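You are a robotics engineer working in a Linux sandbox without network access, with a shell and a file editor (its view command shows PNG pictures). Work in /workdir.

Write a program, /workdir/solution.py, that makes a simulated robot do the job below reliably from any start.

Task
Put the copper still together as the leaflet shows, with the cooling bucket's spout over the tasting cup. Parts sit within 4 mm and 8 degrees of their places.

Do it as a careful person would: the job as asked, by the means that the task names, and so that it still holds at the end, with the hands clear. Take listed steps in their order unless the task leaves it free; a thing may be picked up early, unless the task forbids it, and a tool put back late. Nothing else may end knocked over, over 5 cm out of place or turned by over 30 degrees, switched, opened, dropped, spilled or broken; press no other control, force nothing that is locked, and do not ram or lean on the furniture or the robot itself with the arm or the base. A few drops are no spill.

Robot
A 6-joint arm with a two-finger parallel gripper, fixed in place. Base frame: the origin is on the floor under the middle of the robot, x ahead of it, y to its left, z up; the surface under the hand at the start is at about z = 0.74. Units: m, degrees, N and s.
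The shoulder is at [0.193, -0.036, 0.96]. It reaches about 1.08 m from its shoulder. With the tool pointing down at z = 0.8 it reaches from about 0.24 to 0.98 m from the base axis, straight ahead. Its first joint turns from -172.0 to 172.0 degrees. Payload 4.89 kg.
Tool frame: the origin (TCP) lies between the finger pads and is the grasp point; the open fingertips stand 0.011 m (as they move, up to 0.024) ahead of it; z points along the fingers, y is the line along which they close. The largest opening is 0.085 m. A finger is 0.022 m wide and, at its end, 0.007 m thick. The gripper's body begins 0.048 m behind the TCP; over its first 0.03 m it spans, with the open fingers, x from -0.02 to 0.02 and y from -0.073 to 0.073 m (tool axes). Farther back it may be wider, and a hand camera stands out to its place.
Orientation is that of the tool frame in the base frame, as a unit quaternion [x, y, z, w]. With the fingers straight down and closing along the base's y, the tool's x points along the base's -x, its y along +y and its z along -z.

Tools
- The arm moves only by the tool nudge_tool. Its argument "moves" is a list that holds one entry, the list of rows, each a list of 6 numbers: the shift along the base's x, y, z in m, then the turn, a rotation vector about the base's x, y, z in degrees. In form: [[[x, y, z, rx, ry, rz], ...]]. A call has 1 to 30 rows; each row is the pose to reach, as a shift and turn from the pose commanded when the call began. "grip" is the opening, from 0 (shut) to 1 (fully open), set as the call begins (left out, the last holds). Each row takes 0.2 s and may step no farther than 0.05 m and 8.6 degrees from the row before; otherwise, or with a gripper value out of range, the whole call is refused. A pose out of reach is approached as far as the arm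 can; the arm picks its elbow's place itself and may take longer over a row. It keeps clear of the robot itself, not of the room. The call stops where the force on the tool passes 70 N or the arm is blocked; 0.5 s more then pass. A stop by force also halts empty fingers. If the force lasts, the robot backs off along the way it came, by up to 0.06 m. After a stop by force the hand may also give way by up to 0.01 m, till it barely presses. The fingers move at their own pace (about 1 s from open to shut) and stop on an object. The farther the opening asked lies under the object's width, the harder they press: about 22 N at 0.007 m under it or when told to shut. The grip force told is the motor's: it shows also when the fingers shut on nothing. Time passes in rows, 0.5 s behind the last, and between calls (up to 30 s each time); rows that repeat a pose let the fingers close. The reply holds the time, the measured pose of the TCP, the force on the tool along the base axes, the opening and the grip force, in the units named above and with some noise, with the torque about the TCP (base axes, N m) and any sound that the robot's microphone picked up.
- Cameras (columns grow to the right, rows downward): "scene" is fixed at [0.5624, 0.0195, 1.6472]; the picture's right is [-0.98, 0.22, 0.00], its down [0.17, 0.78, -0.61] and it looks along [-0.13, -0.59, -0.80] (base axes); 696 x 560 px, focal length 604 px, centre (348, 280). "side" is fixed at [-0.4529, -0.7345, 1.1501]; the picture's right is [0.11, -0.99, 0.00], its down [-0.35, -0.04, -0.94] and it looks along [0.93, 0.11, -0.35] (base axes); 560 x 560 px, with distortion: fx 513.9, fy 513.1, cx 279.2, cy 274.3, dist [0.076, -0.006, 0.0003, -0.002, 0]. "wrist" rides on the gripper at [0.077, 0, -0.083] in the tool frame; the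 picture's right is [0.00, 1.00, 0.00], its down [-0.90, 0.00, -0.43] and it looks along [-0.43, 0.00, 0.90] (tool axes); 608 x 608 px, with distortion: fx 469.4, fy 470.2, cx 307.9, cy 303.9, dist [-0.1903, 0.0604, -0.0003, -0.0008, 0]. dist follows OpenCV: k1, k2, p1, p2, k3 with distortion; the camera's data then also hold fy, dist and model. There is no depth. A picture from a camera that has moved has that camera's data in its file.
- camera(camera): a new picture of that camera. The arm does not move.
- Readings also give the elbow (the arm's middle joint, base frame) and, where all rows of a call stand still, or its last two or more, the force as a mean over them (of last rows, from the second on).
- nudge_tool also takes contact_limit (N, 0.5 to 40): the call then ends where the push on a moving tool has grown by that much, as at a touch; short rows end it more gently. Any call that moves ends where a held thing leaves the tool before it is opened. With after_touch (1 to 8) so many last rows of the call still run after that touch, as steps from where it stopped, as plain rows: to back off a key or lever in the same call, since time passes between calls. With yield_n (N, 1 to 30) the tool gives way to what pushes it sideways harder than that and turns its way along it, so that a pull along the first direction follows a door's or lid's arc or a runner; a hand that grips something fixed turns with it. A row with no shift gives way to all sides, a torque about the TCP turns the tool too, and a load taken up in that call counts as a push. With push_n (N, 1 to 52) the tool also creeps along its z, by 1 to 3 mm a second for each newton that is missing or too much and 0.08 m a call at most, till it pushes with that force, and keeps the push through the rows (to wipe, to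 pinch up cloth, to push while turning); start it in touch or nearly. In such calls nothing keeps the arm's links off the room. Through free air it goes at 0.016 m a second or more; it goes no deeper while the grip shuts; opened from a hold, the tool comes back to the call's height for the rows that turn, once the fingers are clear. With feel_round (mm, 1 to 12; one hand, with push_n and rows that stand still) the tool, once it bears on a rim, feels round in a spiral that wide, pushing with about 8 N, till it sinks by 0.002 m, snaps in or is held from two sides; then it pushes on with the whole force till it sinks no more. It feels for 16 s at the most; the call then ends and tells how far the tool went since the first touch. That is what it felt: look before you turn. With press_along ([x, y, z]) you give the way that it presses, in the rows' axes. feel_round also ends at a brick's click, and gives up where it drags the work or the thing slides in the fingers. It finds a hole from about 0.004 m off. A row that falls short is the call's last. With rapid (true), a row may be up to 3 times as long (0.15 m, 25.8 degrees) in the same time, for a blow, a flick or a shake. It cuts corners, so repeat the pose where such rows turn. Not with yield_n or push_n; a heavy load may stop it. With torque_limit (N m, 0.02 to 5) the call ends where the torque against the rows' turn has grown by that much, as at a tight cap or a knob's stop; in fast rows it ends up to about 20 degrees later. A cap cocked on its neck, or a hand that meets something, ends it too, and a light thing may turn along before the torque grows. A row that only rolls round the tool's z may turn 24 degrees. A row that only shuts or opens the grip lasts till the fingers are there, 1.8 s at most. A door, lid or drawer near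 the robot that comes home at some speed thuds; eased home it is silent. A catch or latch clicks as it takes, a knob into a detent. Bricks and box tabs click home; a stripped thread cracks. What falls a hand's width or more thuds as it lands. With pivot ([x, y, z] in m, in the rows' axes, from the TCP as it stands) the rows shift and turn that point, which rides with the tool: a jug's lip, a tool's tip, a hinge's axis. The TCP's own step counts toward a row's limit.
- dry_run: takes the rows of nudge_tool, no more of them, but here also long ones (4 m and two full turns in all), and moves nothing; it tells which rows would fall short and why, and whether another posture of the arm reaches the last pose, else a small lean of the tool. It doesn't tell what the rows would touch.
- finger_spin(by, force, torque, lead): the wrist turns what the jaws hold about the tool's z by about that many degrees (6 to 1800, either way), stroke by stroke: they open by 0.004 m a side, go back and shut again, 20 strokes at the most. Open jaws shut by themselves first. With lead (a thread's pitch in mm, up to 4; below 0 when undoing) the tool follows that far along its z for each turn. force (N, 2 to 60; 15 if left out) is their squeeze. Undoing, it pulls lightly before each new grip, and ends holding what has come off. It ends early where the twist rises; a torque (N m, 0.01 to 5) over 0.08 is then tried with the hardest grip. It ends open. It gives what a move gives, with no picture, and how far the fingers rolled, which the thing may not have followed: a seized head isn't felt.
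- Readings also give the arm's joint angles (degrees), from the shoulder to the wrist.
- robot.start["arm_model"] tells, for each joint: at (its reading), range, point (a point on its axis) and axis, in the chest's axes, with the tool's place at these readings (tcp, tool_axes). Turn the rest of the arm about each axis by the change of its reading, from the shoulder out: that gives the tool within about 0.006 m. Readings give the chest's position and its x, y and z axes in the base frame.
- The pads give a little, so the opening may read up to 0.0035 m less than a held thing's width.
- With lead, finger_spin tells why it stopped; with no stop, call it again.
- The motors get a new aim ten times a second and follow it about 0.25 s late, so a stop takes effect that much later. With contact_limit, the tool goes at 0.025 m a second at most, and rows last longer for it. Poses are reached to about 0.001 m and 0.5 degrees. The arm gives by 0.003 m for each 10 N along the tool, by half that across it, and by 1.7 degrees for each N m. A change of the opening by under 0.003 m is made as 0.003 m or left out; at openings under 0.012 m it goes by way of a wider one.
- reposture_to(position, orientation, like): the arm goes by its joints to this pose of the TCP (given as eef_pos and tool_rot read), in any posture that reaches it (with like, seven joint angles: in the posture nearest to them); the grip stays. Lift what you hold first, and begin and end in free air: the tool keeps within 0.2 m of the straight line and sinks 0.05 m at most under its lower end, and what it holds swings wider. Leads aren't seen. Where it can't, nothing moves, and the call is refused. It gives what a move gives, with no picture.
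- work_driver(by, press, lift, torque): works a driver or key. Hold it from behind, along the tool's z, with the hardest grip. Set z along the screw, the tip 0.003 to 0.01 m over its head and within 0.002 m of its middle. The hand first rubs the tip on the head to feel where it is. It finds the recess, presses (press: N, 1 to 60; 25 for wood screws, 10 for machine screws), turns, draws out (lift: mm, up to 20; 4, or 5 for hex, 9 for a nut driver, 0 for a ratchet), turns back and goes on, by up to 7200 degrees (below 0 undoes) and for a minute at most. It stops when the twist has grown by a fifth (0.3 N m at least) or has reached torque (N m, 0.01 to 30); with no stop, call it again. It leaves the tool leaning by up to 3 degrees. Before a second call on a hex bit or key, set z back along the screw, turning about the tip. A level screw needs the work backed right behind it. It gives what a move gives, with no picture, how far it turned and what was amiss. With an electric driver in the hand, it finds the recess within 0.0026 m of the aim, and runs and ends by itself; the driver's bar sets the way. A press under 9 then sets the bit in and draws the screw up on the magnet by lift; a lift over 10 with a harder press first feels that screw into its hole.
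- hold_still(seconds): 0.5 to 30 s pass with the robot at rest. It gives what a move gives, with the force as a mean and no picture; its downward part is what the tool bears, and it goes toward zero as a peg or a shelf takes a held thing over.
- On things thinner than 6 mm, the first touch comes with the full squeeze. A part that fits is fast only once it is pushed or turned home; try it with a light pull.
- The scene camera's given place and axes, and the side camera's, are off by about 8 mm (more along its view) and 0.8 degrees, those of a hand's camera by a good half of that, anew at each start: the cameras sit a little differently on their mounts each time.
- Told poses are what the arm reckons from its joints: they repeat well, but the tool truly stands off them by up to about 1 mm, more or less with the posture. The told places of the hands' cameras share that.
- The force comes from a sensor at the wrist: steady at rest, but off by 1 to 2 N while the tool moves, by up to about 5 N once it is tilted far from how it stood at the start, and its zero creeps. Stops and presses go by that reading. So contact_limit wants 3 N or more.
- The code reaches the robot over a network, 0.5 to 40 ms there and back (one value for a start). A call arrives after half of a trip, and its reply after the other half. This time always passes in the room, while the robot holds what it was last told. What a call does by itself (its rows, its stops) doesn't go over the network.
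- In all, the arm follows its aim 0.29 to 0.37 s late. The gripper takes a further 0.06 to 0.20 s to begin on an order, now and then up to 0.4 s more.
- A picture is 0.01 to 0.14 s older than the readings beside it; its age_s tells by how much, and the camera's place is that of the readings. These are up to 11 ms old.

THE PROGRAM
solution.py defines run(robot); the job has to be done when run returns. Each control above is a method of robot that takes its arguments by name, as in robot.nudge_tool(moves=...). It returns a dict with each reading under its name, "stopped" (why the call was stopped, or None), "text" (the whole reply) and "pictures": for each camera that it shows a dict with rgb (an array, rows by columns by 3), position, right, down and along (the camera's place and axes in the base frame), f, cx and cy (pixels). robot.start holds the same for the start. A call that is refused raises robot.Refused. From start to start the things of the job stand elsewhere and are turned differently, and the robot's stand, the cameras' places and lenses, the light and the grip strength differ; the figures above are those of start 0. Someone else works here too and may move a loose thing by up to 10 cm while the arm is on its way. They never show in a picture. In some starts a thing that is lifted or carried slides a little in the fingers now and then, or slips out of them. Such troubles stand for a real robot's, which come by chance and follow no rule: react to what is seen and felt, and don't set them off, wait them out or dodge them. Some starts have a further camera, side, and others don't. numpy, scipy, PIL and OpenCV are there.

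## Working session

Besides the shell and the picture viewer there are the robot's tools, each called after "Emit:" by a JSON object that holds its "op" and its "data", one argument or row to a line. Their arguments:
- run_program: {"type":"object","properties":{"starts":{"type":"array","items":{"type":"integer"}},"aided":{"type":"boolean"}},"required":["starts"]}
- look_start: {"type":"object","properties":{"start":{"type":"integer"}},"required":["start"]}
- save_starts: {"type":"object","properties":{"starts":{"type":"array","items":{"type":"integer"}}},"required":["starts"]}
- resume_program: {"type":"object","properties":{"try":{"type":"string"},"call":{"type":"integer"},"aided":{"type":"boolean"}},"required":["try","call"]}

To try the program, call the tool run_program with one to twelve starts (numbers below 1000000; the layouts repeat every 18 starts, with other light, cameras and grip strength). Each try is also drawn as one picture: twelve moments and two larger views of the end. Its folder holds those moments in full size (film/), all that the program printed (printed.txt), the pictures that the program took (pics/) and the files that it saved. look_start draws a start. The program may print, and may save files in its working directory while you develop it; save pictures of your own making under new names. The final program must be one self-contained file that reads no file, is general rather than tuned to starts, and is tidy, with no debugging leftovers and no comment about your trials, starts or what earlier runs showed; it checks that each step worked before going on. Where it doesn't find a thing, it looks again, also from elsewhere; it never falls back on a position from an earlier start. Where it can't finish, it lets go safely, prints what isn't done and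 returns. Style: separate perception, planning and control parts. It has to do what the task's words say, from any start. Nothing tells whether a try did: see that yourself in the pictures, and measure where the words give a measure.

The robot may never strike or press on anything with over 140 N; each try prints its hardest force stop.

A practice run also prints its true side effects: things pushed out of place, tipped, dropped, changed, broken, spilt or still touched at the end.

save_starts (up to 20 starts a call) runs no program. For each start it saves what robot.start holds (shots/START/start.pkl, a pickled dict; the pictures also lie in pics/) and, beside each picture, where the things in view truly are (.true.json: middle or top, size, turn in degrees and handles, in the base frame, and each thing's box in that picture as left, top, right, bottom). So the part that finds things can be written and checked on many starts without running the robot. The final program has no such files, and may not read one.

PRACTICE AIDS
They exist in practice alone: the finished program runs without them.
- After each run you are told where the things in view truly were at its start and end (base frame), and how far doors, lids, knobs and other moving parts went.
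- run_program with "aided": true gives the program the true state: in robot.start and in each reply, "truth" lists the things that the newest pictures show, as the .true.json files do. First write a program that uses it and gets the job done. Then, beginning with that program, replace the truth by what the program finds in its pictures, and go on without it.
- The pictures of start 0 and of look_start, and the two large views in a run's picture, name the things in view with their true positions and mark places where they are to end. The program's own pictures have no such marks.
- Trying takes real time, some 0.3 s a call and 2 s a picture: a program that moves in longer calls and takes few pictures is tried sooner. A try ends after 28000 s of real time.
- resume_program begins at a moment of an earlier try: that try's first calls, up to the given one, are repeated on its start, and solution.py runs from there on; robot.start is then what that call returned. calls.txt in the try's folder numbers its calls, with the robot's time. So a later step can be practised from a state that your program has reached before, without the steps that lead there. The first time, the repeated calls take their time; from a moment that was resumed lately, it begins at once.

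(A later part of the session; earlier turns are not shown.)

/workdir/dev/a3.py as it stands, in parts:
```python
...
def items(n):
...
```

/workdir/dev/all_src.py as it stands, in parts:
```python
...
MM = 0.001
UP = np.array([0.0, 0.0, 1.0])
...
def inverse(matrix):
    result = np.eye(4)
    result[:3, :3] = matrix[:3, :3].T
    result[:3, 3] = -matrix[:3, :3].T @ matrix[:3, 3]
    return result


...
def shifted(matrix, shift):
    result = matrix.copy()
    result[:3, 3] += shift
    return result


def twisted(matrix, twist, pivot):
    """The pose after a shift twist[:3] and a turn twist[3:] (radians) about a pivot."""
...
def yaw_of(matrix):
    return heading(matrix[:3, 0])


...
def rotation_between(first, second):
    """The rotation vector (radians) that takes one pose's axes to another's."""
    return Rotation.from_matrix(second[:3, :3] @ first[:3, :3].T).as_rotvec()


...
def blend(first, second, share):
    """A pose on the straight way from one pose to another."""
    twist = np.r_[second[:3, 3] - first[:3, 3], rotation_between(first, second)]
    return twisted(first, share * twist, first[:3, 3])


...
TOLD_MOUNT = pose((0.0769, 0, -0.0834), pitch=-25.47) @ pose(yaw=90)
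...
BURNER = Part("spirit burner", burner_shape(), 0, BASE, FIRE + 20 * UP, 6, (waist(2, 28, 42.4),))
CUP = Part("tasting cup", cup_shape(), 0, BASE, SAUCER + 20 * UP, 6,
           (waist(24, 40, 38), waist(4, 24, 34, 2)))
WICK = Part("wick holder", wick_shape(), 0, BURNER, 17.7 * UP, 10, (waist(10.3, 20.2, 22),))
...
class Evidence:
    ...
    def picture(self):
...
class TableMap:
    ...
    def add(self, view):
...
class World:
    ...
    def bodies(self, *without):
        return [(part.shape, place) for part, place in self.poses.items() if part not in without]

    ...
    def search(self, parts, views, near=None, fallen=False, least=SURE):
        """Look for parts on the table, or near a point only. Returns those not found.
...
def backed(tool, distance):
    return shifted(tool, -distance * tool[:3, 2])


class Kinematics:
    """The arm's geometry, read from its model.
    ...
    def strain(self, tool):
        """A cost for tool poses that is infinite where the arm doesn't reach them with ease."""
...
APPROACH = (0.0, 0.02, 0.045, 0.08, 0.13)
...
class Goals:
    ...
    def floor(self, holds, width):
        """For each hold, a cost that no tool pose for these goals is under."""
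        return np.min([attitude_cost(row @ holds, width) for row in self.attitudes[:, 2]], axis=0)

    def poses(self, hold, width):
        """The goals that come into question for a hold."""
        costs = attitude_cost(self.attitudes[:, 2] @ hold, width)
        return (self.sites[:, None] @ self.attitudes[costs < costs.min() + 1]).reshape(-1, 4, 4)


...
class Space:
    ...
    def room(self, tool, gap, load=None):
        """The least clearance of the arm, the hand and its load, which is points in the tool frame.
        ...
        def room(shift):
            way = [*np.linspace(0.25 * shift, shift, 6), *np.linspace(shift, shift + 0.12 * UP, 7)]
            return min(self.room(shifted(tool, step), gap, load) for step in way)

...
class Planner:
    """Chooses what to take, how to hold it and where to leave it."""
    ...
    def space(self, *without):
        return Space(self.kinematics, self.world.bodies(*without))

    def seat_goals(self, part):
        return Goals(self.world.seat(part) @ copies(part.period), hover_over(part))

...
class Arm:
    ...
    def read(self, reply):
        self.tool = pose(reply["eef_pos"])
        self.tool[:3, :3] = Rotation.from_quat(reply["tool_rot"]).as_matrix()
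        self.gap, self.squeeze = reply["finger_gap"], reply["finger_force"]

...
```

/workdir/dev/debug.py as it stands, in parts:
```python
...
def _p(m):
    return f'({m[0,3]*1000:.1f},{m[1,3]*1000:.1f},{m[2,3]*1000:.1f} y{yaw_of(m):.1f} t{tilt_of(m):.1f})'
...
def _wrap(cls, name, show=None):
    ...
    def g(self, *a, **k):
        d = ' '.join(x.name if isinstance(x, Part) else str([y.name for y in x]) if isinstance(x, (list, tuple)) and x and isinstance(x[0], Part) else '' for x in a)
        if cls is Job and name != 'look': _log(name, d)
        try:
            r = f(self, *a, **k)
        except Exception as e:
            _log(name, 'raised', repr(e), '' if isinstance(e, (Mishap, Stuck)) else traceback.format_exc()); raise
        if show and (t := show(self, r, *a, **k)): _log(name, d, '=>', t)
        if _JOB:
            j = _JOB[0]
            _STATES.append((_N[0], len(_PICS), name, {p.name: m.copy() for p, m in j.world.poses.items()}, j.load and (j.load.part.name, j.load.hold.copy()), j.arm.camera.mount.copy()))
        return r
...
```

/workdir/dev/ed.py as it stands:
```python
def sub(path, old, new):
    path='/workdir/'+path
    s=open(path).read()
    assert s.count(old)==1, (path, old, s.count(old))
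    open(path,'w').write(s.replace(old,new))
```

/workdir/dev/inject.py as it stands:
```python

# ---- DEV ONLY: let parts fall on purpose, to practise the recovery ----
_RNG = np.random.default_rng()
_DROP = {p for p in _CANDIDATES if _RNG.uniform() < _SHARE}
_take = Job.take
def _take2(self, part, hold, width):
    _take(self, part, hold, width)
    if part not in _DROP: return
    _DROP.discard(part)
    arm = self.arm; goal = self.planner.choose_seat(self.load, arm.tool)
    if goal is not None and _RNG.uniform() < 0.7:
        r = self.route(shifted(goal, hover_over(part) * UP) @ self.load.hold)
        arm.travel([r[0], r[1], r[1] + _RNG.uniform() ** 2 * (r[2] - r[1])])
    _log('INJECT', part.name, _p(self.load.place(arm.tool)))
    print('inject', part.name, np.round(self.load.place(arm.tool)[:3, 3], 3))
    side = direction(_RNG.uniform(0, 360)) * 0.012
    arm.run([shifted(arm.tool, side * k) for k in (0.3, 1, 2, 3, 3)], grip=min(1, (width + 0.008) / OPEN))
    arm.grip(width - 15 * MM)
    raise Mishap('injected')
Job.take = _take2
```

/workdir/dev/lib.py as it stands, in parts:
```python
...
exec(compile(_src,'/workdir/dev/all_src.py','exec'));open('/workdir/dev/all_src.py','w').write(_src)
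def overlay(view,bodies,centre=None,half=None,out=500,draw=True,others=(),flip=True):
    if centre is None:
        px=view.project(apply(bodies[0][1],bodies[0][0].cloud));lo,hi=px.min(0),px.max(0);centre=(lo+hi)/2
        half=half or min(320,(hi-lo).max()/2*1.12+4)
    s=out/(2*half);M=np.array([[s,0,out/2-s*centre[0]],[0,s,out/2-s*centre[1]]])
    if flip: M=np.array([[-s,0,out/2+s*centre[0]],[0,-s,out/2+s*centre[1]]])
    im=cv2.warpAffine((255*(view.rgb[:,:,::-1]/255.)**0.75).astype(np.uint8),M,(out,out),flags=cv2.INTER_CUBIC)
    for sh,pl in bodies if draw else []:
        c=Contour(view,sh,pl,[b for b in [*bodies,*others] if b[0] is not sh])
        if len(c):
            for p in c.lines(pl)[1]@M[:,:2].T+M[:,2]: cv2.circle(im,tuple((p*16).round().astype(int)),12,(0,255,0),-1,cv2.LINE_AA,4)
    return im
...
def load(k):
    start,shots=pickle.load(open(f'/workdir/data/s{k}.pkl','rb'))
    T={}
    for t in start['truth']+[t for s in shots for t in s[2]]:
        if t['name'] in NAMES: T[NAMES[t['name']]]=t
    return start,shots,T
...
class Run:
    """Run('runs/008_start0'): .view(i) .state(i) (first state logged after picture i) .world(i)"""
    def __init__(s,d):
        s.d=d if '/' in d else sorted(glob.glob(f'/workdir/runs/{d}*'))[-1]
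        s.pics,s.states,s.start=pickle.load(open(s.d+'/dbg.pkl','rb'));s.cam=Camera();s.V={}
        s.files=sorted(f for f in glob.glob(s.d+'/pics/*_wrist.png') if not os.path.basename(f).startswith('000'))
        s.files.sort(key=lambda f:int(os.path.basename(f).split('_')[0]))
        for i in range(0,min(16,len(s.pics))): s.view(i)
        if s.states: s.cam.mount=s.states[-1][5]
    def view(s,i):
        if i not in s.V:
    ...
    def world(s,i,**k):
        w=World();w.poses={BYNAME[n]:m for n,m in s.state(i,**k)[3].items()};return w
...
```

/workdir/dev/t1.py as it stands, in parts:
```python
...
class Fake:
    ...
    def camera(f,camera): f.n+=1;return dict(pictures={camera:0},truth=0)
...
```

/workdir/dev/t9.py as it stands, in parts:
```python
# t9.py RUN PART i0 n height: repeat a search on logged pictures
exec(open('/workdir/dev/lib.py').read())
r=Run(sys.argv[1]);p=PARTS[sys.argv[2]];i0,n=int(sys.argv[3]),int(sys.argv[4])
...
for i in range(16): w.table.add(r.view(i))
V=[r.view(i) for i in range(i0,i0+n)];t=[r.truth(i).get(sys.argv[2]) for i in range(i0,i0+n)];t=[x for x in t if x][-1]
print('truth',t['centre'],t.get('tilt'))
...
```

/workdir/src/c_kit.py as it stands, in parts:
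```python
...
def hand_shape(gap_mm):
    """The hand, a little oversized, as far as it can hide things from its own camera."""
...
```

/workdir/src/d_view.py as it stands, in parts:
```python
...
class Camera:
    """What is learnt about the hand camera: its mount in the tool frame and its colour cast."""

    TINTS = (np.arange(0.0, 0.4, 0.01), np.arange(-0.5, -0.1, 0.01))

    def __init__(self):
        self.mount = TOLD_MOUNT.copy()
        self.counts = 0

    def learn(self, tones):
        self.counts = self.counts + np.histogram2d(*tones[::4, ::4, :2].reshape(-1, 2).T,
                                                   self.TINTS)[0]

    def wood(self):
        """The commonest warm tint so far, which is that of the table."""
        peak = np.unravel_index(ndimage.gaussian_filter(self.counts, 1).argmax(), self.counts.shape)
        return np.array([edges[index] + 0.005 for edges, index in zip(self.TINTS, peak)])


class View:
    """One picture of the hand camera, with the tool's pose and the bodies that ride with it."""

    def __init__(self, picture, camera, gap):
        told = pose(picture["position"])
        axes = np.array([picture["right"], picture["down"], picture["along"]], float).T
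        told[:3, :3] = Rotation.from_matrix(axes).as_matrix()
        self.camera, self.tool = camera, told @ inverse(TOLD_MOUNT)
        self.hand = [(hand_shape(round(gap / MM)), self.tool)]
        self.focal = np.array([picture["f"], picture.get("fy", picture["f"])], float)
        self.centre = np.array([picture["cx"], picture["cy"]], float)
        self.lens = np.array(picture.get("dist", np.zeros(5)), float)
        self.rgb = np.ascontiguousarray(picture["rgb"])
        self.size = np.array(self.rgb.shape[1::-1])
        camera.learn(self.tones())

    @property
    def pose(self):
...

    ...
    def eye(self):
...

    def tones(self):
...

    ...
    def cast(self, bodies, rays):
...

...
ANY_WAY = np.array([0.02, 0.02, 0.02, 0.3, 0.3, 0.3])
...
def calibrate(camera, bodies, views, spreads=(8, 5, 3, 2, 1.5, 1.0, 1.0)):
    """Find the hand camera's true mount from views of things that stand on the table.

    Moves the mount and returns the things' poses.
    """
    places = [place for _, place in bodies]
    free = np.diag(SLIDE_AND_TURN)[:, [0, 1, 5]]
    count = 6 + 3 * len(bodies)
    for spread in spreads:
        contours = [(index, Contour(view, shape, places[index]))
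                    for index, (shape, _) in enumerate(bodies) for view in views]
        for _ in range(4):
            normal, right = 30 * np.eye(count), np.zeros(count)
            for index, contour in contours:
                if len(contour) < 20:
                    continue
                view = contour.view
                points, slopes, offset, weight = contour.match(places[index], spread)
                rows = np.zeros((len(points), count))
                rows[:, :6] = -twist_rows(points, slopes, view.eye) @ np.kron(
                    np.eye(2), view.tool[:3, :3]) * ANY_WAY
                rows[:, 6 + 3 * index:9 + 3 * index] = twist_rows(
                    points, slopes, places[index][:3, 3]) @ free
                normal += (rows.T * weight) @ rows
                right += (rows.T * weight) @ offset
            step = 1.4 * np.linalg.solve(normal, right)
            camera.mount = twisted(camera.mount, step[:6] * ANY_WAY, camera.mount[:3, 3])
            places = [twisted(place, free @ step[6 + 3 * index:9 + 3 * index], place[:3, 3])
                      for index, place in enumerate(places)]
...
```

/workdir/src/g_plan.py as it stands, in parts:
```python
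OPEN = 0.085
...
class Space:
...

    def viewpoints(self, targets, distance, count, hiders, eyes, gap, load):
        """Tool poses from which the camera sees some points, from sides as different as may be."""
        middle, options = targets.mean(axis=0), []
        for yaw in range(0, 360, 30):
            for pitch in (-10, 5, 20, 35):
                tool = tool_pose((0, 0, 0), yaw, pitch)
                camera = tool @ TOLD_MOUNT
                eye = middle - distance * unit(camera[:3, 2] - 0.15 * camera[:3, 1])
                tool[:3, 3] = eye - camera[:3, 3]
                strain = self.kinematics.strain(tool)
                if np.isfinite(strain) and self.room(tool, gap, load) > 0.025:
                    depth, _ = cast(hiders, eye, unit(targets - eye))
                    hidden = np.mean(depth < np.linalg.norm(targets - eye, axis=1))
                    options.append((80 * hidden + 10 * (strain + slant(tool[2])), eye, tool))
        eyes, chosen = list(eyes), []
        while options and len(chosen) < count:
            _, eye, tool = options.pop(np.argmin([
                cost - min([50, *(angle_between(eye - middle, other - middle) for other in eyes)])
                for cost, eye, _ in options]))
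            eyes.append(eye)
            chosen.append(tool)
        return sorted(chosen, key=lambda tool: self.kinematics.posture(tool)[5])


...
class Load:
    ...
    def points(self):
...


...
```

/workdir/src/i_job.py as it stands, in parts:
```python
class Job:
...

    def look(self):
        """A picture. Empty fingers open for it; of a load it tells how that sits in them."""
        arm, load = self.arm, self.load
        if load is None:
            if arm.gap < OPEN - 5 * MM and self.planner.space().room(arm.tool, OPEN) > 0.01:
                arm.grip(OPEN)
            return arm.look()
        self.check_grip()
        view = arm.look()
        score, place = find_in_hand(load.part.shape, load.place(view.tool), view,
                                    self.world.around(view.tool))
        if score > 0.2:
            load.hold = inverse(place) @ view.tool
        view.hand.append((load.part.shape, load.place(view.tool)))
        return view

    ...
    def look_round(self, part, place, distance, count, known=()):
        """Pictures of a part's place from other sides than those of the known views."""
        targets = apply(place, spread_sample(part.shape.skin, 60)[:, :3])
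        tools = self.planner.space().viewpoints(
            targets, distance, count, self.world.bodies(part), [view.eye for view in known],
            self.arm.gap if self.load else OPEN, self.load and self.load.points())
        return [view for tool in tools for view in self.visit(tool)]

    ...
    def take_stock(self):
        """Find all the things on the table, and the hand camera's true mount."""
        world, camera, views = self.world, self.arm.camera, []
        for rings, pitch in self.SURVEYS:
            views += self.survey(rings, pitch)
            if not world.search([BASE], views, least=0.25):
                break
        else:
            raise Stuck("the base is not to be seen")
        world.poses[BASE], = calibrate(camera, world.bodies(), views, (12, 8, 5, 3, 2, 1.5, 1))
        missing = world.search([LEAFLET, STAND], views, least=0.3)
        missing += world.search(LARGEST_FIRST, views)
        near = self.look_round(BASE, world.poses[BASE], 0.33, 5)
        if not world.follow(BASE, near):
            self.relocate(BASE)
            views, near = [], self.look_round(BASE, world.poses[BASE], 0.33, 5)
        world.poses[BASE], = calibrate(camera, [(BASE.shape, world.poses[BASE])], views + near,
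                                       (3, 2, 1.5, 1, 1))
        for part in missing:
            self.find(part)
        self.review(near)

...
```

```bash
cd /workdir && cat > dev/q1.py <<'EOF'
exec(open('/workdir/dev/lib.py').read())
R=Run('020_start23')
w=R.world(39,last=True); w.seated={BURNER,CUP}
k=Kinematics(R.start); P=Planner(k,w)
print({p.name:np.round(m[:3,3],3).tolist() for p,m in w.poses.items()})
g=P.seat_goals(WICK); sp=P.space(WICK)
hold=inverse(w.poses[WICK])@pose((0.8273,-0.090,0.777),-176.8,0,180)
print(np.round(hold,3))
tools=g.poses(hold,0.022)@hold
for t in tools:
    st=[backed(t,a) for a in APPROACH]
    print(round(yaw_of(t)),[round(sp.room(s,0.034)*1000,1) for s in st],[round(sp.room(shifted(t,z*UP),0.022)*1000,1) for z in np.linspace(0,g.rise,4)],np.round(k.strain(np.array(st)),1))
print(g.floor(hold[None],0.022))
EOF
python3 dev/q1.py
```

```text
{'still base': [0.607, -0.001, 0.74], 'leaflet': [0.872, -0.26, 0.74], 'pipe stand': [0.775, -0.158, 0.74], 'boiler': [0.798, 0.289, 0.74], 'cooling bucket': [0.554, -0.209, 0.74], 'swan neck': [0.775, -0.158, 0.752], 'trivet': [0.595, 0.278, 0.74], 'coil': [0.558, -0.344, 0.74], 'dome': [0.635, 0.501, 0.74], 'thermometer': [0.684, -0.476, 0.74], 'wick holder': [0.827, -0.09, 0.74], 'spirit burner': [0.674, 0.001, 0.76], 'tasting cup': [0.519, 0.026, 0.76]}
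[[-1.     0.     0.    -0.   ]
 [ 0.     1.     0.    -0.   ]
 [ 0.     0.    -1.     0.037]
 [ 0.     0.     0.     1.   ]]
12 [np.float64(6.9), np.float64(30.0), np.float64(30.0), np.float64(30.0), np.float64(30.0)] [np.float64(5.1), np.float64(23.9), np.float64(30.0), np.float64(30.0)] [0.3 0.3 0.3 0.3 0.3]
27 [np.float64(6.9), np.float64(30.0), np.float64(30.0), np.float64(30.0), np.float64(30.0)] [np.float64(5.1), np.float64(23.9), np.float64(30.0), np.float64(30.0)] [0.2 0.2 0.2 0.2 0.2]
42 [np.float64(6.9), np.float64(30.0), np.float64(30.0), np.float64(30.0), np.float64(30.0)] [np.float64(5.1), np.float64(23.9), np.float64(30.0), np.float64(30.0)] [0.2 0.2 0.2 0.2 0.2]
57 [np.float64(6.9), np.float64(30.0), np.float64(30.0), np.float64(30.0), np.float64(30.0)] [np.float64(5.1), np.float64(23.9), np.float64(30.0), np.float64(30.0)] [0.1 0.1 0.1 0.1 0.1]
72 [np.float64(6.9), np.float64(30.0), np.float64(30.0), np.float64(30.0), np.float64(30.0)] [np.float64(5.1), np.float64(23.9), np.float64(30.0), np.float64(30.0)] [0.1 0.1 0.1 0.1 0.1]
87 [np.float64(6.9), np.float64(30.0), np.float64(30.0), np.float64(30.0), np.float64(30.0)] [np.float64(5.1), np.float64(23.9), np.float64(30.0), np.float64(30.0)] [0.1 0.1 0.1 0.1 0.1]
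102 [np.float64(6.9), np.float64(30.0), np.float64(30.0), np.float64(30.0), np.float64(30.0)] [np.float64(5.1), np.float64(23.9), np.float64(30.0), np.float64(30.0)] [0.1 0.1 0.1 0.1 0.1]
117 [np.float64(6.9), np.float64(30.0), np.float64(30.0), np.float64(30.0), np.float64(30.0)] [np.float64(5.1), np.float64(23.9), np.float64(30.0), np.float64(30.0)] [0. 0. 0. 0. 0.]
132 [np.float64(6.9), np.float64(30.0), np.float64(30.0), np.float64(30.0), np.float64(30.0)] [np.float64(5.1), np.float64(23.9), np.float64(30.0), np.float64(30.0)] [0. 0. 0. 0. 0.]
147 [np.float64(6.9), np.float64(30.0), np.float64(30.0), np.float64(30.0), np.float64(30.0)] [np.float64(5.1), np.float64(23.9), np.float64(30.0), np.float64(30.0)] [0. 0. 0. 0. 0.]
162 [np.float64(6.9), np.float64(30.0), np.float64(30.0), np.float64(30.0), np.float64(30.0)] [np.float64(5.1), np.float64(23.9), np.float64(30.0), np.float64(30.0)] [0. 0. 0. 0. 0.]
177 [np.float64(6.9), np.float64(30.0), np.float64(30.0), np.float64(30.0), np.float64(30.0)] [np.float64(5.1), np.float64(23.9), np.float64(30.0), np.float64(30.0)] [0. 0. 0. 0. 0.]
-168 [np.float64(6.9), np.float64(30.0), np.float64(30.0), np.float64(30.0), np.float64(30.0)] [np.float64(5.1), np.float64(23.9), np.float64(30.0), np.float64(30.0)] [0. 0. 0. 0. 0.]
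-153 [np.float64(6.9), np.float64(30.0), np.float64(30.0), np.float64(30.0), np.float64(30.0)] [np.float64(5.1), np.float64(23.9), np.float64(30.0), np.float64(30.0)] [0. 0. 0. 0. 0.]
-138 [np.float64(6.9), np.float64(30.0), np.float64(30.0), np.float64(30.0), np.float64(30.0)] [np.float64(5.1), np.float64(23.9), np.float64(30.0), np.float64(30.0)] [0. 0. 0. 0. 0.]
-123 [np.float64(6.9), np.float64(30.0), np.float64(30.0), np.float64(30.0), np.float64(30.0)] [np.float64(5.1), np.float64(23.9), np.float64(30.0), np.float64(30.0)] [0.1 0.1 0.1 0.1 0.1]
-108 [np.float64(6.9), np.float64(30.0), np.float64(30.0), np.float64(30.0), np.float64(30.0)] [np.float64(5.1), np.float64(23.9), np.float64(30.0), np.float64(30.0)] [0.1 0.1 0.1 0.1 0.1]
-93 [np.float64(6.9), np.float64(30.0), np.float64(30.0), np.float64(30.0), np.float64(30.0)] [np.float64(5.1), np.float64(23.9), np.float64(30.0), np.float64(30.0)] [0.1 0.1 0.1 0.1 0.1]
-78 [np.float64(6.9), np.float64(30.0), np.float64(30.0), np.float64(30.0), np.float64(30.0)] [np.float64(5.1), np.float64(23.9), np.float64(30.0), np.float64(30.0)] [0.2 0.2 0.2 0.2 0.2]
-63 [np.float64(6.9), np.float64(30.0), np.float64(30.0), np.float64(30.0), np.float64(30.0)] [np.float64(5.1), np.float64(23.9), np.float64(30.0), np.float64(30.0)] [0.2 0.2 0.2 0.2 0.2]
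-48 [np.float64(6.9), np.float64(30.0), np.float64(30.0), np.float64(30.0), np.float64(30.0)] [np.float64(5.1), np.float64(23.9), np.float64(30.0), np.float64(30.0)] [0.3 0.3 0.3 0.3 0.3]
-33 [np.float64(6.9), np.float64(30.0), np.float64(30.0), np.float64(30.0), np.float64(30.0)] [np.float64(5.1), np.float64(23.9), np.float64(30.0), np.float64(30.0)] [0.3 0.3 0.3 0.3 0.3]
-18 [np.float64(6.9), np.float64(30.0), np.float64(30.0), np.float64(30.0), np.float64(30.0)] [np.float64(5.1), np.float64(23.9), np.float64(30.0), np.float64(30.0)] [inf inf inf inf inf]
-3 [np.float64(6.9), np.float64(30.0), np.float64(30.0), np.float64(30.0), np.float64(30.0)] [np.float64(5.1), np.float64(23.9), np.float64(30.0), np.float64(30.0)] [inf inf inf inf inf]
[0.]
```

```bash
cd /workdir && cat > dev/q2.py <<'EOF'
exec(open('/workdir/dev/lib.py').read())
def told(start):
    p=start['pictures']['wrist']
    t=pose(p['position']);t[:3,:3]=np.array([p['right'],p['down'],p['along']]).T
    e=pose(start['eef_pos']);e[:3,:3]=Rotation.from_quat(start['tool_rot']).as_matrix()
    m=inverse(e)@t
    return m
for k in range(18):
    s=pickle.load(open(f'shots/{k}/start.pkl','rb'));m=told(s)
    print(k,np.round(m[:3,3]*1000,1),np.round(np.degrees(rotation_between(TOLD_MOUNT,m)),2),s['pictures']['wrist']['f'],s['pictures']['wrist']['rgb'].shape)
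for k in range(18,36):
    s,_=pickle.load(open(f'data/s{k}.pkl','rb'));m=told(s)
    print(k,np.round(m[:3,3]*1000,1),np.round(np.degrees(rotation_between(TOLD_MOUNT,m)),2),s['pictures']['wrist']['f'],s['pictures']['wrist']['rgb'].shape)
EOF
python3 dev/q2.py; grep -h "take_stock  =>" runs/0{17,18,19,20}*/log.txt | cut -c1-80
```

```text
0 [ 76.9   0.  -83.4] [-0.01  0.01 -0.07] 469.4 (608, 608, 3)
1 [ 76.8  -0.  -83.5] [0.02 0.02 0.07] 469.4 (608, 608, 3)
2 [ 76.8  -0.3 -83.5] [-0.    0.05 -0.04] 469.4 (608, 608, 3)
3 [ 76.8   0.2 -83.2] [ 0.02 -0.03 -0.04] 469.4 (608, 608, 3)
4 [ 76.6  -0.3 -83.3] [-0.05  0.03 -0.03] 469.4 (608, 608, 3)
5 [ 76.9   0.5 -83.6] [ 0.04 -0.09 -0.  ] 469.4 (608, 608, 3)
6 [ 76.9   0.3 -83.4] [-0.1  -0.02  0.  ] 469.4 (608, 608, 3)
7 [ 76.8   0.1 -83.4] [-0.01  0.02  0.06] 469.4 (608, 608, 3)
8 [ 77.1  -0.3 -83.4] [-0.02 -0.09  0.08] 469.4 (608, 608, 3)
9 [ 77.2   0.1 -83.6] [ 0.03 -0.05 -0.05] 469.4 (608, 608, 3)
10 [ 77.1  -0.1 -83.3] [ 0.04 -0.12  0.06] 469.4 (608, 608, 3)
11 [ 77.   -0.3 -83.5] [ 0.11 -0.1   0.06] 469.4 (608, 608, 3)
12 [ 77.    0.1 -83.7] [-0.01  0.08  0.01] 469.4 (608, 608, 3)
13 [ 76.8   0.1 -83.7] [-0.02  0.09  0.07] 469.4 (608, 608, 3)
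14 [ 76.6  -0.1 -83.4] [ 0.05 -0.03 -0.03] 469.4 (608, 608, 3)
15 [ 76.8   0.  -83.3] [-0.01 -0.05 -0.04] 469.4 (608, 608, 3)
16 [ 77.1   0.3 -83.5] [ 0.02 -0.05  0.04] 469.4 (608, 608, 3)
17 [ 77.3   0.  -83.4] [-0.02 -0.07  0.09] 469.4 (608, 608, 3)
18 [ 76.9  -0.1 -83.6] [-0.04  0.01 -0.06] 469.4 (608, 608, 3)
19 [ 76.8  -0.2 -83.7] [ 0.05 -0.05  0.06] 469.4 (608, 608, 3)
20 [ 76.6  -0.1 -83.5] [-0.04 -0.04  0.1 ] 469.4 (608, 608, 3)
21 [ 76.7   0.3 -83.4] [-0.03 -0.09  0.1 ] 469.4 (608, 608, 3)
22 [ 76.8   0.2 -83.6] [-0.04  0.04  0.01] 469.4 (608, 608, 3)
23 [ 75.4   0.3 -80.3] [ 0.05 -0.02 -0.01] 469.4 (608, 608, 3)
24 [ 76.7  -0.  -83.4] [-0.08 -0.06  0.07] 469.4 (608, 608, 3)
25 [ 76.8   0.  -83.4] [ 0.07 -0.08 -0.01] 469.4 (608, 608, 3)
26 [ 76.8   0.2 -83.3] [ 0.1   0.07 -0.05] 469.4 (608, 608, 3)
27 [ 76.7   0.1 -83.5] [ 0.09  0.05 -0.03] 469.4 (608, 608, 3)
28 [ 77.    0.2 -83.7] [ 0.01  0.06 -0.04] 469.4 (608, 608, 3)
29 [ 76.7   0.3 -83.7] [ 0.    0.03 -0.  ] 469.4 (608, 608, 3)
30 [ 76.6  -0.3 -83.6] [ 0.02  0.03 -0.  ] 469.4 (608, 608, 3)
31 [ 76.7   0.  -83.1] [-0.02 -0.14  0.01] 469.4 (608, 608, 3)
32 [ 76.5   0.  -83.6] [-0.01 -0.05  0.05] 469.4 (608, 608, 3)
33 [ 76.8  -0.3 -83.5] [-0.   -0.11 -0.04] 469.4 (608, 608, 3)
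34 [ 76.8  -0.2 -83.4] [ 0.01 -0.03 -0.03] 469.4 (608, 608, 3)
35 [ 76.9  -0.  -83.3] [-0.06  0.12  0.13] 469.4 (608, 608, 3)
[46 t134 c40] take_stock  => (81.3,-3.1,-90.4 y90.5 t25.3)
[45 t125 c42] take_stock  => (79.7,0.3,-85.2 y89.9 t25.4)
[45 t130 c39] take_stock  => (69.3,-0.0,-76.1 y90.0 t25.8)
[45 t129 c44] take_stock  => (75.2,0.9,-79.6 y89.4 t25.6)
[46 t124 c46] take_stock  => (77.4,-5.6,-77.4 y90.2 t25.4)
[43 t125 c48] take_stock  => (76.9,-1.8,-80.4 y90.1 t25.7)
[47 t138 c44] take_stock  => (74.0,-0.7,-82.3 y89.8 t25.4)
[45 t129 c45] take_stock  => (74.7,-4.0,-74.8 y90.0 t25.5)
[44 t127 c36] take_stock  => (71.4,4.6,-72.5 y89.9 t25.8)
[45 t126 c35] take_stock  => (76.2,-3.1,-89.1 y90.2 t25.9)
[39 t107 c27] take_stock  => (71.5,1.4,-83.0 y90.1 t25.7)
[41 t123 c35] take_stock  => (74.7,3.0,-78.3 y90.4 t25.7)
[38 t112 c35] take_stock  => (77.3,4.5,-84.8 y89.6 t25.2)
[46 t135 c36] take_stock  => (76.9,-0.3,-95.4 y89.5 t24.8)
[46 t131 c36] take_stock  => (80.7,3.0,-85.1 y90.2 t25.5)
[48 t132 c35] take_stock  => (77.4,2.1,-77.8 y89.8 t25.5)
[44 t132 c49] take_stock  => (71.5,4.6,-72.5 y89.9 t25.9)
[46 t133 c49] take_stock  => (76.8,-0.2,-95.4 y89.5 t24.8)
[48 t133 c48] take_stock  => (77.4,2.1,-77.8 y89.8 t25.5)
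[47 t134 c49] take_stock  => (86.0,2.3,-95.0 y89.7 t25.5)
[41 t121 c48] take_stock  => (71.7,-2.5,-80.5 y90.3 t25.6)
[47 t139 c49] take_stock  => (74.1,2.3,-85.6 y89.4 t25.4)
[46 t129 c47] take_stock  => (77.3,1.6,-86.9 y90.0 t25.6)
[45 t130 c51] take_stock  => (79.1,4.9,-79.2 y90.1 t25.8)
[44 t122 c50] take_stock  => (78.7,-1.8,-79.6 y89.8 t25.5)
[48 t135 c47] take_stock  => (73.9,2.0,-76.2 y89.7 t24.9)
```

```bash
cd /workdir && cat > dev/q3.py <<'EOF'
exec(open('/workdir/dev/lib.py').read())
import re
for d in sorted(glob.glob('runs/020*')+glob.glob('runs/019*')+glob.glob('runs/018*')):
    pics,_,_=pickle.load(open(d+'/dbg.pkl','rb'))
    last=None;D=[]
    for l in open(d+'/log.txt'):
        m=re.search(r"-> (\[[^\]]*\]) F",l)
        if m: last=np.array(eval(m.group(1)))
        m=re.search(r"   cam (\d+)",l)
        if m and last is not None:
            p=pics[int(m.group(1))][1]
            t=pose(p['position']);t[:3,:3]=np.array([p['right'],p['down'],p['along']]).T
            tool=t@inverse(TOLD_MOUNT)
            D.append(tool[:3,:3].T@(tool[:3,3]-last)*1000)
    D=np.array(D);print(d,len(D),np.round(np.median(D,0),2),np.round(D.std(0),2),np.round(np.abs(D-np.median(D,0)).max(0),1))
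print(pics[3][1])
EOF
python3 dev/q3.py; cat runs/020_start23/pics/003_wrist.json 2>/dev/null | head -30; ls runs/020_start23/pics | head -8; python3 -c "
import pickle
s=pickle.load(open('/workdir/data/s23.pkl','rb'))[0]
print(s.keys()); print(s['text'][:1500])"
```

```text
runs/018_start11 187 [-0.1  -0.23 -0.23] [0.23 0.2  0.17] [0.6 0.6 0.5]
runs/018_start12 179 [-0.12 -0.06 -0.09] [0.2  0.15 0.17] [0.7 0.5 0.5]
runs/018_start13 190 [ 0.04 -0.09 -0.06] [0.25 0.2  0.15] [0.8 0.5 0.4]
runs/018_start14 171 [-0.2   0.13 -0.09] [0.22 0.2  0.16] [0.9 0.7 0.5]
runs/019_start15 111 [-0.07  0.09 -0.06] [0.18 0.17 0.14] [0.6 0.4 0.5]
runs/019_start16 115 [-0.06 -0.1  -0.02] [0.16 0.14 0.17] [0.4 0.4 0.5]
runs/019_start17 112 [-0.01 -0.07 -0.12] [0.19 0.17 0.18] [0.6 0.6 0.6]
runs/019_start18 176 [-0.13  0.11 -0.03] [0.19 0.18 0.18] [0.6 0.6 0.5]
runs/019_start19 112 [-0.26 -0.14 -0.16] [0.2  0.17 0.16] [0.7 0.4 0.3]
runs/019_start20 228 [-0.47 -0.08  0.2 ] [0.2  0.19 0.17] [0.9 0.6 0.5]
runs/019_start21 115 [-0.11  0.06 -0.26] [0.25 0.18 0.16] [0.6 0.6 0.7]
runs/019_start22 151 [-0.13  0.18 -0.1 ] [0.23 0.23 0.17] [0.7 0.7 0.5]
runs/020_start15 114 [-0.12  0.1  -0.05] [0.17 0.17 0.16] [0.5 0.6 0.5]
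runs/020_start20 117 [-0.36 -0.02  0.24] [0.23 0.2  0.17] [0.6 0.6 0.4]
runs/020_start22 124 [-0.06  0.16 -0.14] [0.25 0.24 0.17] [0.6 0.7 0.4]
runs/020_start23 130 [-1.57  0.11  2.94] [0.15 0.16 0.17] [0.4 0.4 0.6]
runs/020_start24 121 [-0.16  0.06 -0.21] [0.25 0.22 0.16] [0.6 0.8 0.4]
runs/020_start25 115 [-0.25  0.07 -0.21] [0.19 0.21 0.15] [0.5 0.5 0.5]
runs/020_start26 115 [ 0.08 -0.02  0.01] [0.2  0.19 0.17] [0.6 0.4 0.6]
runs/020_start27 132 [ 0.05 -0.02 -0.08] [0.24 0.19 0.17] [0.6 0.6 0.6]
runs/020_start28 121 [ 0.12 -0.02 -0.13] [0.23 0.21 0.16] [0.8 0.5 0.5]
runs/020_start29 116 [-0.12  0.18 -0.  ] [0.19 0.19 0.16] [0.5 0.5 0.6]
{'position': array([ 0.7491, -0.2189,  1.1937]), 'right': array([0.298 , 0.9545, 0.0027]), 'down': array([ 0.8618, -0.2702,  0.4294]), 'along': array([ 0.4107, -0.1257, -0.9031]), 'f': 469.4, 'cx': 307.9, 'cy': 303.9, 'fy': 470.2, 'dist': array([-0.1903,  0.0604, -0.0003, -0.0008,  0.    ]), 'model': 'radial', 'age_s': 0.03}
000_scene.json
000_scene.png
000_side.json
000_side.png
000_wrist.json
000_wrist.png
002_wrist.json
002_wrist.png
dict_keys(['stopped', 'text', 'time', 'eef_pos', 'tool_rot', 'contact_force', 'moment', 'finger_gap', 'finger_force', 'joint angles', 'elbow', 'chest position', 'chest axes', 'truth', 'pictures', 'arm_model'])
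time: 0.0
eef_pos: [0.3497, 0.2705, 1.0569]
tool_rot: [-0.001, 1.0, 0.001, -0.002]
contact_force: [0.0, 0.0, 0.0]
moment: [0.0, 0.0, 0.0]
finger_gap: 0.0852
finger_force: 0.1
joint angles: [23.2, -15.3, 0.0, 115.7, 100.3, 89.9, 23.1]
elbow: [-0.0459, -0.0379, 1.3701]
chest position: [0.0001, -0.0, 0.9599]
chest axes: [[1.0, 0.0, 0.0], [0.0, 1.0, 0.0], [0.0, 0.0, 1.0]]
```

```bash
cd /workdir && head -5 runs/020_start23/calls.txt | cut -c1-300; cat runs/020_start23/pics/002_wrist.json; grep -n "camera(" dev/*.py | grep -v all_src | head; grep -n "\.mount\|TOLD_MOUNT\|View(" src/*.py dev/*.py | grep -v all_src | cut -c1-150
```

```text
1 4.0 s nudge_tool
2 4.0 s camera
3 7.3 s nudge_tool
4 7.3 s camera
5 10.7 s nudge_tool
{"position": [0.264, 0.199, 1.1905], "right": [-0.6991, 0.715, 0.0003], "down": [0.6452, 0.6306, 0.4312], "along": [0.3081, 0.3017, -0.9022], "f": 469.4, "cx": 307.9, "cy": 303.9, "fy": 470.2, "dist": [-0.1903, 0.0604, -0.0003, -0.0008, 0], "model": "radial", "age_s": 0.037}dev/collect.py:18:        r=robot.camera(camera=cam);out.append((tag,r['pictures'][cam],r['truth']))
dev/explore_head.py:21:        r=s.r.camera(camera=cam)
dev/t1.py:14:    def camera(f,camera): f.n+=1;return dict(pictures={camera:0},truth=0)
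src/c_kit.py:6:TOLD_MOUNT = pose((0.0769, 0, -0.0834), pitch=-25.47) @ pose(yaw=90)
src/d_view.py:43:        self.mount = TOLD_MOUNT.copy()
src/d_view.py:63:        self.camera, self.tool = camera, told @ inverse(TOLD_MOUNT)
src/d_view.py:74:        return self.tool @ self.camera.mount
src/d_view.py:248:            camera.mount = twisted(camera.mount, step[:6] * ANY_WAY, camera.mount[:3, 3])
src/g_plan.py:302:                camera = tool @ TOLD_MOUNT
src/h_arm.py:28:        view = View(self.robot.camera(camera="wrist")["pictures"]["wrist"], self.camera, self.gap)
src/i_job.py:11:        self.world.table.add(View(robot.start["pictures"]["wrist"], self.arm.camera, self.arm.gap))
dev/c1.py:5:    e=Rotation.from_matrix(TOLD_MOUNT[:3,:3].T@m[:3,:3]).as_rotvec(degrees=True);return f'{np.round(m[:3,3]*1e3,1)} {np.round(e,2)}'
dev/c1.py:11:    r.cam.mount=(st[5] if start is None else start).copy();P=calibrate(r.cam,bodies,views,spreads);print(f'{name:22s}',pm(r.cam.mount),pp
dev/collect.py:30:        t=tool_pose((0,0,0),az+dy,pit);cam=t@TOLD_MOUNT;t[:3,3]=b-d*unit(cam[:3,2]-0.15*cam[:3,1])-cam[:3,3]
dev/debug.py:60:            _STATES.append((_N[0], len(_PICS), name, {p.name: m.copy() for p, m in j.world.poses.items()}, j.load and (j.load.part.nam
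dev/debug.py:69: 'take_stock': lambda s, r: _p(s.arm.camera.mount) + '\n  ' + _show_parts(s.world, list(s.world.poses)).replace('; ', '\n  '),
dev/lib.py:56:        if s.states: s.cam.mount=s.states[-1][5]
dev/lib.py:59:            n,p,gap,tr=s.pics[i];p=dict(p);p['rgb']=cv2.imread(s.files[i])[:,:,::-1];s.V[i]=View(p,s.cam,gap)
dev/m1.py:3:print(TOLD_MOUNT.round(4))
dev/m1.py:4:V={n:View(p,m,0.085) for n,p in I.items() if n[:4] not in('side','scen','grip')}
dev/m1.py:8:pl,=calibrate(m,[(sh,pl)],B,spreads=(12,12,8,8,5,3,2,1.5,1,1));print(pl,yaw_of(pl));d=inverse(TOLD_MOUNT)@m.pose;print(m.pose[:3,3]-TOLD_M
dev/m2.py:3:V={n:View(p,m,0.085) for n,p in I.items() if n[:4] not in('side','scen','grip')}
dev/m2.py:17:d=inverse(TOLD_MOUNT)@m.pose;print(m.pose[:3,3]-TOLD_MOUNT[:3,3],Rotation.from_matrix(d[:3,:3]).as_rotvec(degrees=True))
dev/m2c.py:3:V={n:View(p,m,0.085) for n,p in I.items() if n[:4] not in('side','scen','grip')}
dev/m2c.py:16:d=inverse(TOLD_MOUNT)@m.pose;print(m.pose[:3,3]-TOLD_MOUNT[:3,3],Rotation.from_matrix(d[:3,:3]).as_rotvec(degrees=True))
dev/m3.py:3:V={n:View(p,m,0.085) for n,p in I.items() if n[:4] not in('side','scen','grip')}
dev/m4.py:14:    v=View(I[f'grip{g}'],m,gap/1000);ims.append(wire(v,v.tool,gap,11,np.array([304,400]),304))
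dev/m4.py:16:    s=pickle.load(open(f'shots/{i}/start.pkl','rb'));v=View(s['pictures'][c]);T=View(s['pictures']['wrist'],m,.085).tool
dev/p1.py:6:    m=Mount();V=[View(s[1],m,0.085) for s in shots]
dev/p1.py:10:    out=f"{k} t={time.time()-t0:.0f} mount {np.round((m.pose-TOLD_MOUNT)[:3,3]/MM,1)} base {np.round((b-P['base'])[:2,3]/MM,1)} "
dev/p2.py:6:    V=[View(s[1],m,0.085) for s in shots]
dev/q2.py:10:    print(k,np.round(m[:3,3]*1000,1),np.round(np.degrees(rotation_between(TOLD_MOUNT,m)),2),s['pictures']['wrist']['f'],s['pictures']['wr
dev/q2.py:13:    print(k,np.round(m[:3,3]*1000,1),np.round(np.degrees(rotation_between(TOLD_MOUNT,m)),2),s['pictures']['wrist']['f'],s['pictures']['wr
dev/q3.py:13:            tool=t@inverse(TOLD_MOUNT)
dev/t2.py:6:    start,shots,T=load(k);cam=Camera();V=[View(s[1],cam,0.085) for s in shots if s[0]=='survey']
dev/t2.py:22:    cam.mount=mt;C=[Evidence(v,[]) for v in V]
dev/t3.py:6:    start,shots,T=load(k);cam=Camera();V=[View(s[1],cam,0.085) for s in shots if s[0]=='survey']
dev/t3.py:22:    cam.mount=mt;C=[Evidence(v,[]) for v in V]
dev/t4.py:6:    start,shots,T=load(k);cam=Camera();V=[View(s[1],cam,0.085) for s in shots if s[0]=='survey']
dev/t4.py:11:    o=f"{k} mount {np.round((cam.mount-mt)[:3,3]/MM,1)} {np.degrees(np.linalg.norm(rotation_between(cam.mount,mt))):.2f} "
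dev/t6.py:30:    V=[View(s[1],cam,0.085) for s in shots if s[0]=='survey'];cam.mount=mt
dev/v3.py:6:    V=[View(s[1],m,0.085) for s in shots]
dev/v5.py:5:    start,shots,T=load(k);cam=Camera();V=[View(s[1],cam,0.085) for s in shots]
```

```bash
cd /workdir && cp -r src /tmp/src_bak3 && cat > /tmp/e1.py <<'EOF'
exec(open('/workdir/dev/ed.py').read())
sub('src/d_view.py','''    """What is learnt about the hand camera: its mount in the tool frame and its colour cast."""
''','''    """What is learnt about the hand camera.

    That is its colour cast, its told pose in the tool frame and its true pose in the told one.
    """
''')
sub('src/d_view.py','''        self.mount = TOLD_MOUNT.copy()
        self.counts = 0

    def learn(self, tones):
''','''        self.mount, self.error, self.pictures, self.counts = np.eye(4), np.eye(4), 0, 0

    def learn(self, mount, tones):
        self.pictures += 1
        self.mount = blend(self.mount, mount, 1 / self.pictures)
''')
sub('src/d_view.py','''    def __init__(self, picture, camera, gap):
        told = pose(picture["position"])
        axes = np.array([picture["right"], picture["down"], picture["along"]], float).T
        told[:3, :3] = Rotation.from_matrix(axes).as_matrix()
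        self.camera, self.tool = camera, told @ inverse(TOLD_MOUNT)
        self.hand = [(hand_shape(round(gap / MM)), self.tool)]
''','''    def __init__(self, picture, camera, tool, gap):
        self.camera, self.told = camera, pose(picture["position"])
        axes = np.array([picture["right"], picture["down"], picture["along"]], float).T
        self.told[:3, :3] = Rotation.from_matrix(axes).as_matrix()
''')
sub('src/d_view.py','''        camera.learn(self.tones())
''','''        camera.learn(inverse(tool) @ self.told, self.tones())
        self.tool = self.told @ inverse(camera.mount)
        self.hand = [(hand_shape(round(gap / MM)), self.tool)]
''')
sub('src/d_view.py','''        return self.tool @ self.camera.mount
''','''        return self.told @ self.camera.error
''')
sub('src/d_view.py','''    """Find the hand camera's true mount from views of things that stand on the table.

    Moves the mount and returns the things' poses.
''','''    """Find the error in the hand camera's told pose from views of things that stand on the table.

    Sets the error and returns the things' poses.
''')
sub('src/d_view.py','np.eye(2), view.tool[:3, :3]) * ANY_WAY','np.eye(2), view.told[:3, :3]) * ANY_WAY')
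sub('src/d_view.py','camera.mount = twisted(camera.mount, step[:6] * ANY_WAY, camera.mount[:3, 3])','camera.error = twisted(camera.error, step[:6] * ANY_WAY, camera.error[:3, 3])')
sub('src/c_kit.py','TOLD_MOUNT = pose((0.0769, 0, -0.0834), pitch=-25.47) @ pose(yaw=90)\n','')
sub('src/h_arm.py','''    def look(self):
        view = View(self.robot.camera(camera="wrist")["pictures"]["wrist"], self.camera, self.gap)
        self.tool = view.tool
        return view
''','''    def view(self, reply):
        """The hand camera's picture in a reply. Its pose tells the tool's more finely."""
        self.read(reply)
        view = View(reply["pictures"]["wrist"], self.camera, self.tool, self.gap)
        self.tool = view.tool
        return view

    def look(self):
        return self.view(self.robot.camera(camera="wrist"))
''')
sub('src/i_job.py','self.world.table.add(View(robot.start["pictures"]["wrist"], self.arm.camera, self.arm.gap))','self.world.table.add(self.arm.view(robot.start))')
sub('src/i_job.py','''"""Find all the things on the table, and the hand camera's true mount."""''','''"""Find all the things on the table, and the error in the hand camera's told pose."""''')
sub('src/g_plan.py','''    def viewpoints(self, targets, distance, count, hiders, eyes, gap, load):
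        """Tool poses from which the camera sees some points, from sides as different as may be."""
''','''    def viewpoints(self, mount, targets, distance, count, hiders, eyes, gap, load):
        """Tool poses from which the camera sees some points, from sides as different as may be."""
''')
sub('src/g_plan.py','camera = tool @ TOLD_MOUNT','camera = tool @ mount')
sub('src/i_job.py','''            targets, distance, count, self.world.bodies(part), [view.eye for view in known],
            self.arm.gap if self.load else OPEN, self.load and self.load.points())
''','''            self.arm.camera.mount, targets, distance, count, self.world.bodies(part),
            [view.eye for view in known], self.arm.gap if self.load else OPEN,
            self.load and self.load.points())
''')
# dev compat
sub('dev/debug.py','j.arm.camera.mount.copy()))','j.arm.camera.mount @ j.arm.camera.error, j.arm.camera.mount.copy()))')
sub('dev/debug.py',"_p(s.arm.camera.mount) + ","_p(s.arm.camera.mount) + _p(s.arm.camera.mount @ s.arm.camera.error) + ")
sub('dev/lib.py','def overlay(','''TOLD_MOUNT = pose((0.0769, 0, -0.0834), pitch=-25.47) @ pose(yaw=90)
def mkview(p,cam,gap,mount=None):
    t=pose(p['position']);t[:3,:3]=Rotation.from_matrix(np.array([p['right'],p['down'],p['along']],float).T).as_matrix()
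    return View(p,cam,t@inverse(TOLD_MOUNT if mount is None else mount),gap)
def overlay(''')
sub('dev/lib.py','''        for i in range(0,min(16,len(s.pics))): s.view(i)
        if s.states: s.cam.mount=s.states[-1][5]
''','''        s.mount=s.states[-1][6] if s.states and len(s.states[-1])>6 else TOLD_MOUNT
        for i in range(0,min(16,len(s.pics))): s.view(i)
        if s.states: s.cam.error=inverse(s.mount)@s.states[-1][5]
''')
sub('dev/lib.py','s.V[i]=View(p,s.cam,gap)','s.V[i]=mkview(p,s.cam,gap,s.mount)')
sub('dev/t6.py',"V=[View(s[1],cam,0.085) for s in shots if s[0]=='survey'];cam.mount=mt","V=[mkview(s[1],cam,0.085) for s in shots if s[0]=='survey'];cam.error=inverse(TOLD_MOUNT)@mt")
EOF
python3 /tmp/e1.py; cat dev/t6.py; grep -n "View(\|mount" dev/t7.py dev/t8.py dev/t9.py dev/hand.py dev/hstat.py dev/inject.py
```

```text
# offline planner chain: t6.py nominal K.. | drops K.. | rests K PART..
exec(open('/workdir/dev/lib.py').read())
class FakeJob: pass
def mkjob(start,poses,table):
    j=FakeJob();j.world=World();j.world.poses=dict(poses);j.world.table=table;j.planner=Planner(Kinematics(start),j.world)
    j.tool=tool_pose((0.45,-0.1,1.1),0);j.space=j.planner.space;return j
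def chain(j,part,n=8):
    o='';w=j.world;P=j.planner
    for _ in range(n):
        t=time.time();o+=f' [{tilt_of(w.poses[part]):.0f}]'
        c=P.choose_hold(part)
        if c is None: return o+' STUCK'+f' {time.time()-t:.0f}s'
        p,hold,wd=c
        if p is not part: o+=f' ({SHORT[p]})'
        if all(abs(wd-h.width*MM)>1e-6 for h in p.handles): o+=' rescue'
        a=w.poses[p]@hold;r1=j.space().route(j.tool,backed(a,0.13),OPEN);rise=rise_from(p,w.poses[p]);pl=w.forget(p)
        L=Load(p,hold,wd,tilt_of(pl));S=j.space();out=S.way_out(a,wd,L.points(),rise);j.tool=shifted(a,out);g=None
        if p is part: g=P.choose_seat(L,j.tool);rise=hover_over(p)
        fin=g is not None
        if not fin:
            g=P.choose_rest(L,j.tool);rise=HOVER
            if g is None: w.poses[p]=pl;return o+' NOGOAL'
        b=g@hold;r2=S.route(j.tool,shifted(b,rise*UP),wd,L.points())
        o+=f" w{wd/MM:.0f} {180-tilt_of(a):.0f}>{180-tilt_of(b):.0f} r{S.room(a,wd+PLAY)/MM:.0f}/{S.room(b,wd+PLAY)/MM:.0f}{'' if r1 else ' R1!'}{'' if r2 else ' R2!'}{' aside' if len(r1 or [])>4 or len(r2 or [])>4 else ''}{' side' if abs(out[0])+abs(out[1])>0 else ''} {time.time()-t:.0f}s"
        w.poses[p]=g;j.tool=backed(b,0.1)
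        if fin: w.seated.add(p);return o+' OK'
    return o+' LOOP'
def layout(k):
    start,shots,T=load(k);mt,Q=pickle.load(open(f'/workdir/data/fit{k}.pkl','rb'));cam=Camera();tb=TableMap()
    V=[mkview(s[1],cam,0.085) for s in shots if s[0]=='survey'];cam.error=inverse(TOLD_MOUNT)@mt
    for v in V: tb.add(v)
    return start,{PARTS[n]:p for n,p in Q.items()},tb
def before(j,p):
    for q in STEPS[:STEPS.index(p)]: j.world.poses[q]=j.world.seat(q);j.world.seated.add(q)
if __name__=='__main__':
  mode=sys.argv[1]
  if mode=='nominal':
    for k in map(int,sys.argv[2:]):
        j=mkjob(*layout(k));print(k,' |'.join(SHORT[p][:3]+chain(j,p).replace(' [0]','').replace(' OK','') for p in STEPS),flush=True)
  if mode=='drops':
    for k in map(int,sys.argv[2:]):
        start,Q,tb=layout(k+18);r=Run(f'012_start{k}')
        for name,n0,n1,last,known,t in pickle.load(open(r.d+'/drops.pkl','rb')):
            p=BYNAME[name];nx=[x for x in r.states if x[1]>=n1 and name in x[3]]
            if t['centre'][2]<0.7 or tilt_of(nx[0][3][name])<5 or p is BURNER: continue
            j=mkjob(start,Q,tb);before(j,p);j.world.poses[p]=nx[0][3][name];print(k,SHORT[p],chain(j,p),flush=True)
  if mode=='rests':
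    rng=np.random.default_rng(int(sys.argv[2]));start,Q,tb=layout(int(sys.argv[2]))
    for p in [PARTS[n] for n in sys.argv[3:]] or STEPS:
        for rest in rests(p)[1:]:
            j=mkjob(start,Q,tb);before(j,p);S=j.space(p)
            while True:
                pl=pose((*(Q[p][:2,3]+rng.normal(0,0.06,2)),TABLE),rng.uniform(0,360))@rest
                if S.tree.query(apply(pl,p.shape.cloud[::5]))[0].min()>2*MM and depth_inside(tb.outline,pl[:3,3])>0.04 and cKDTree(S.tree.data[:,:2]).query(pl[:2,3])[0]>0.008: break
            j.world.poses[p]=pl;print(sys.argv[2],SHORT[p],f'R{np.linalg.norm(pl[:2,3]-(0.06,0)):.2f}',chain(j,p),flush=True)
```

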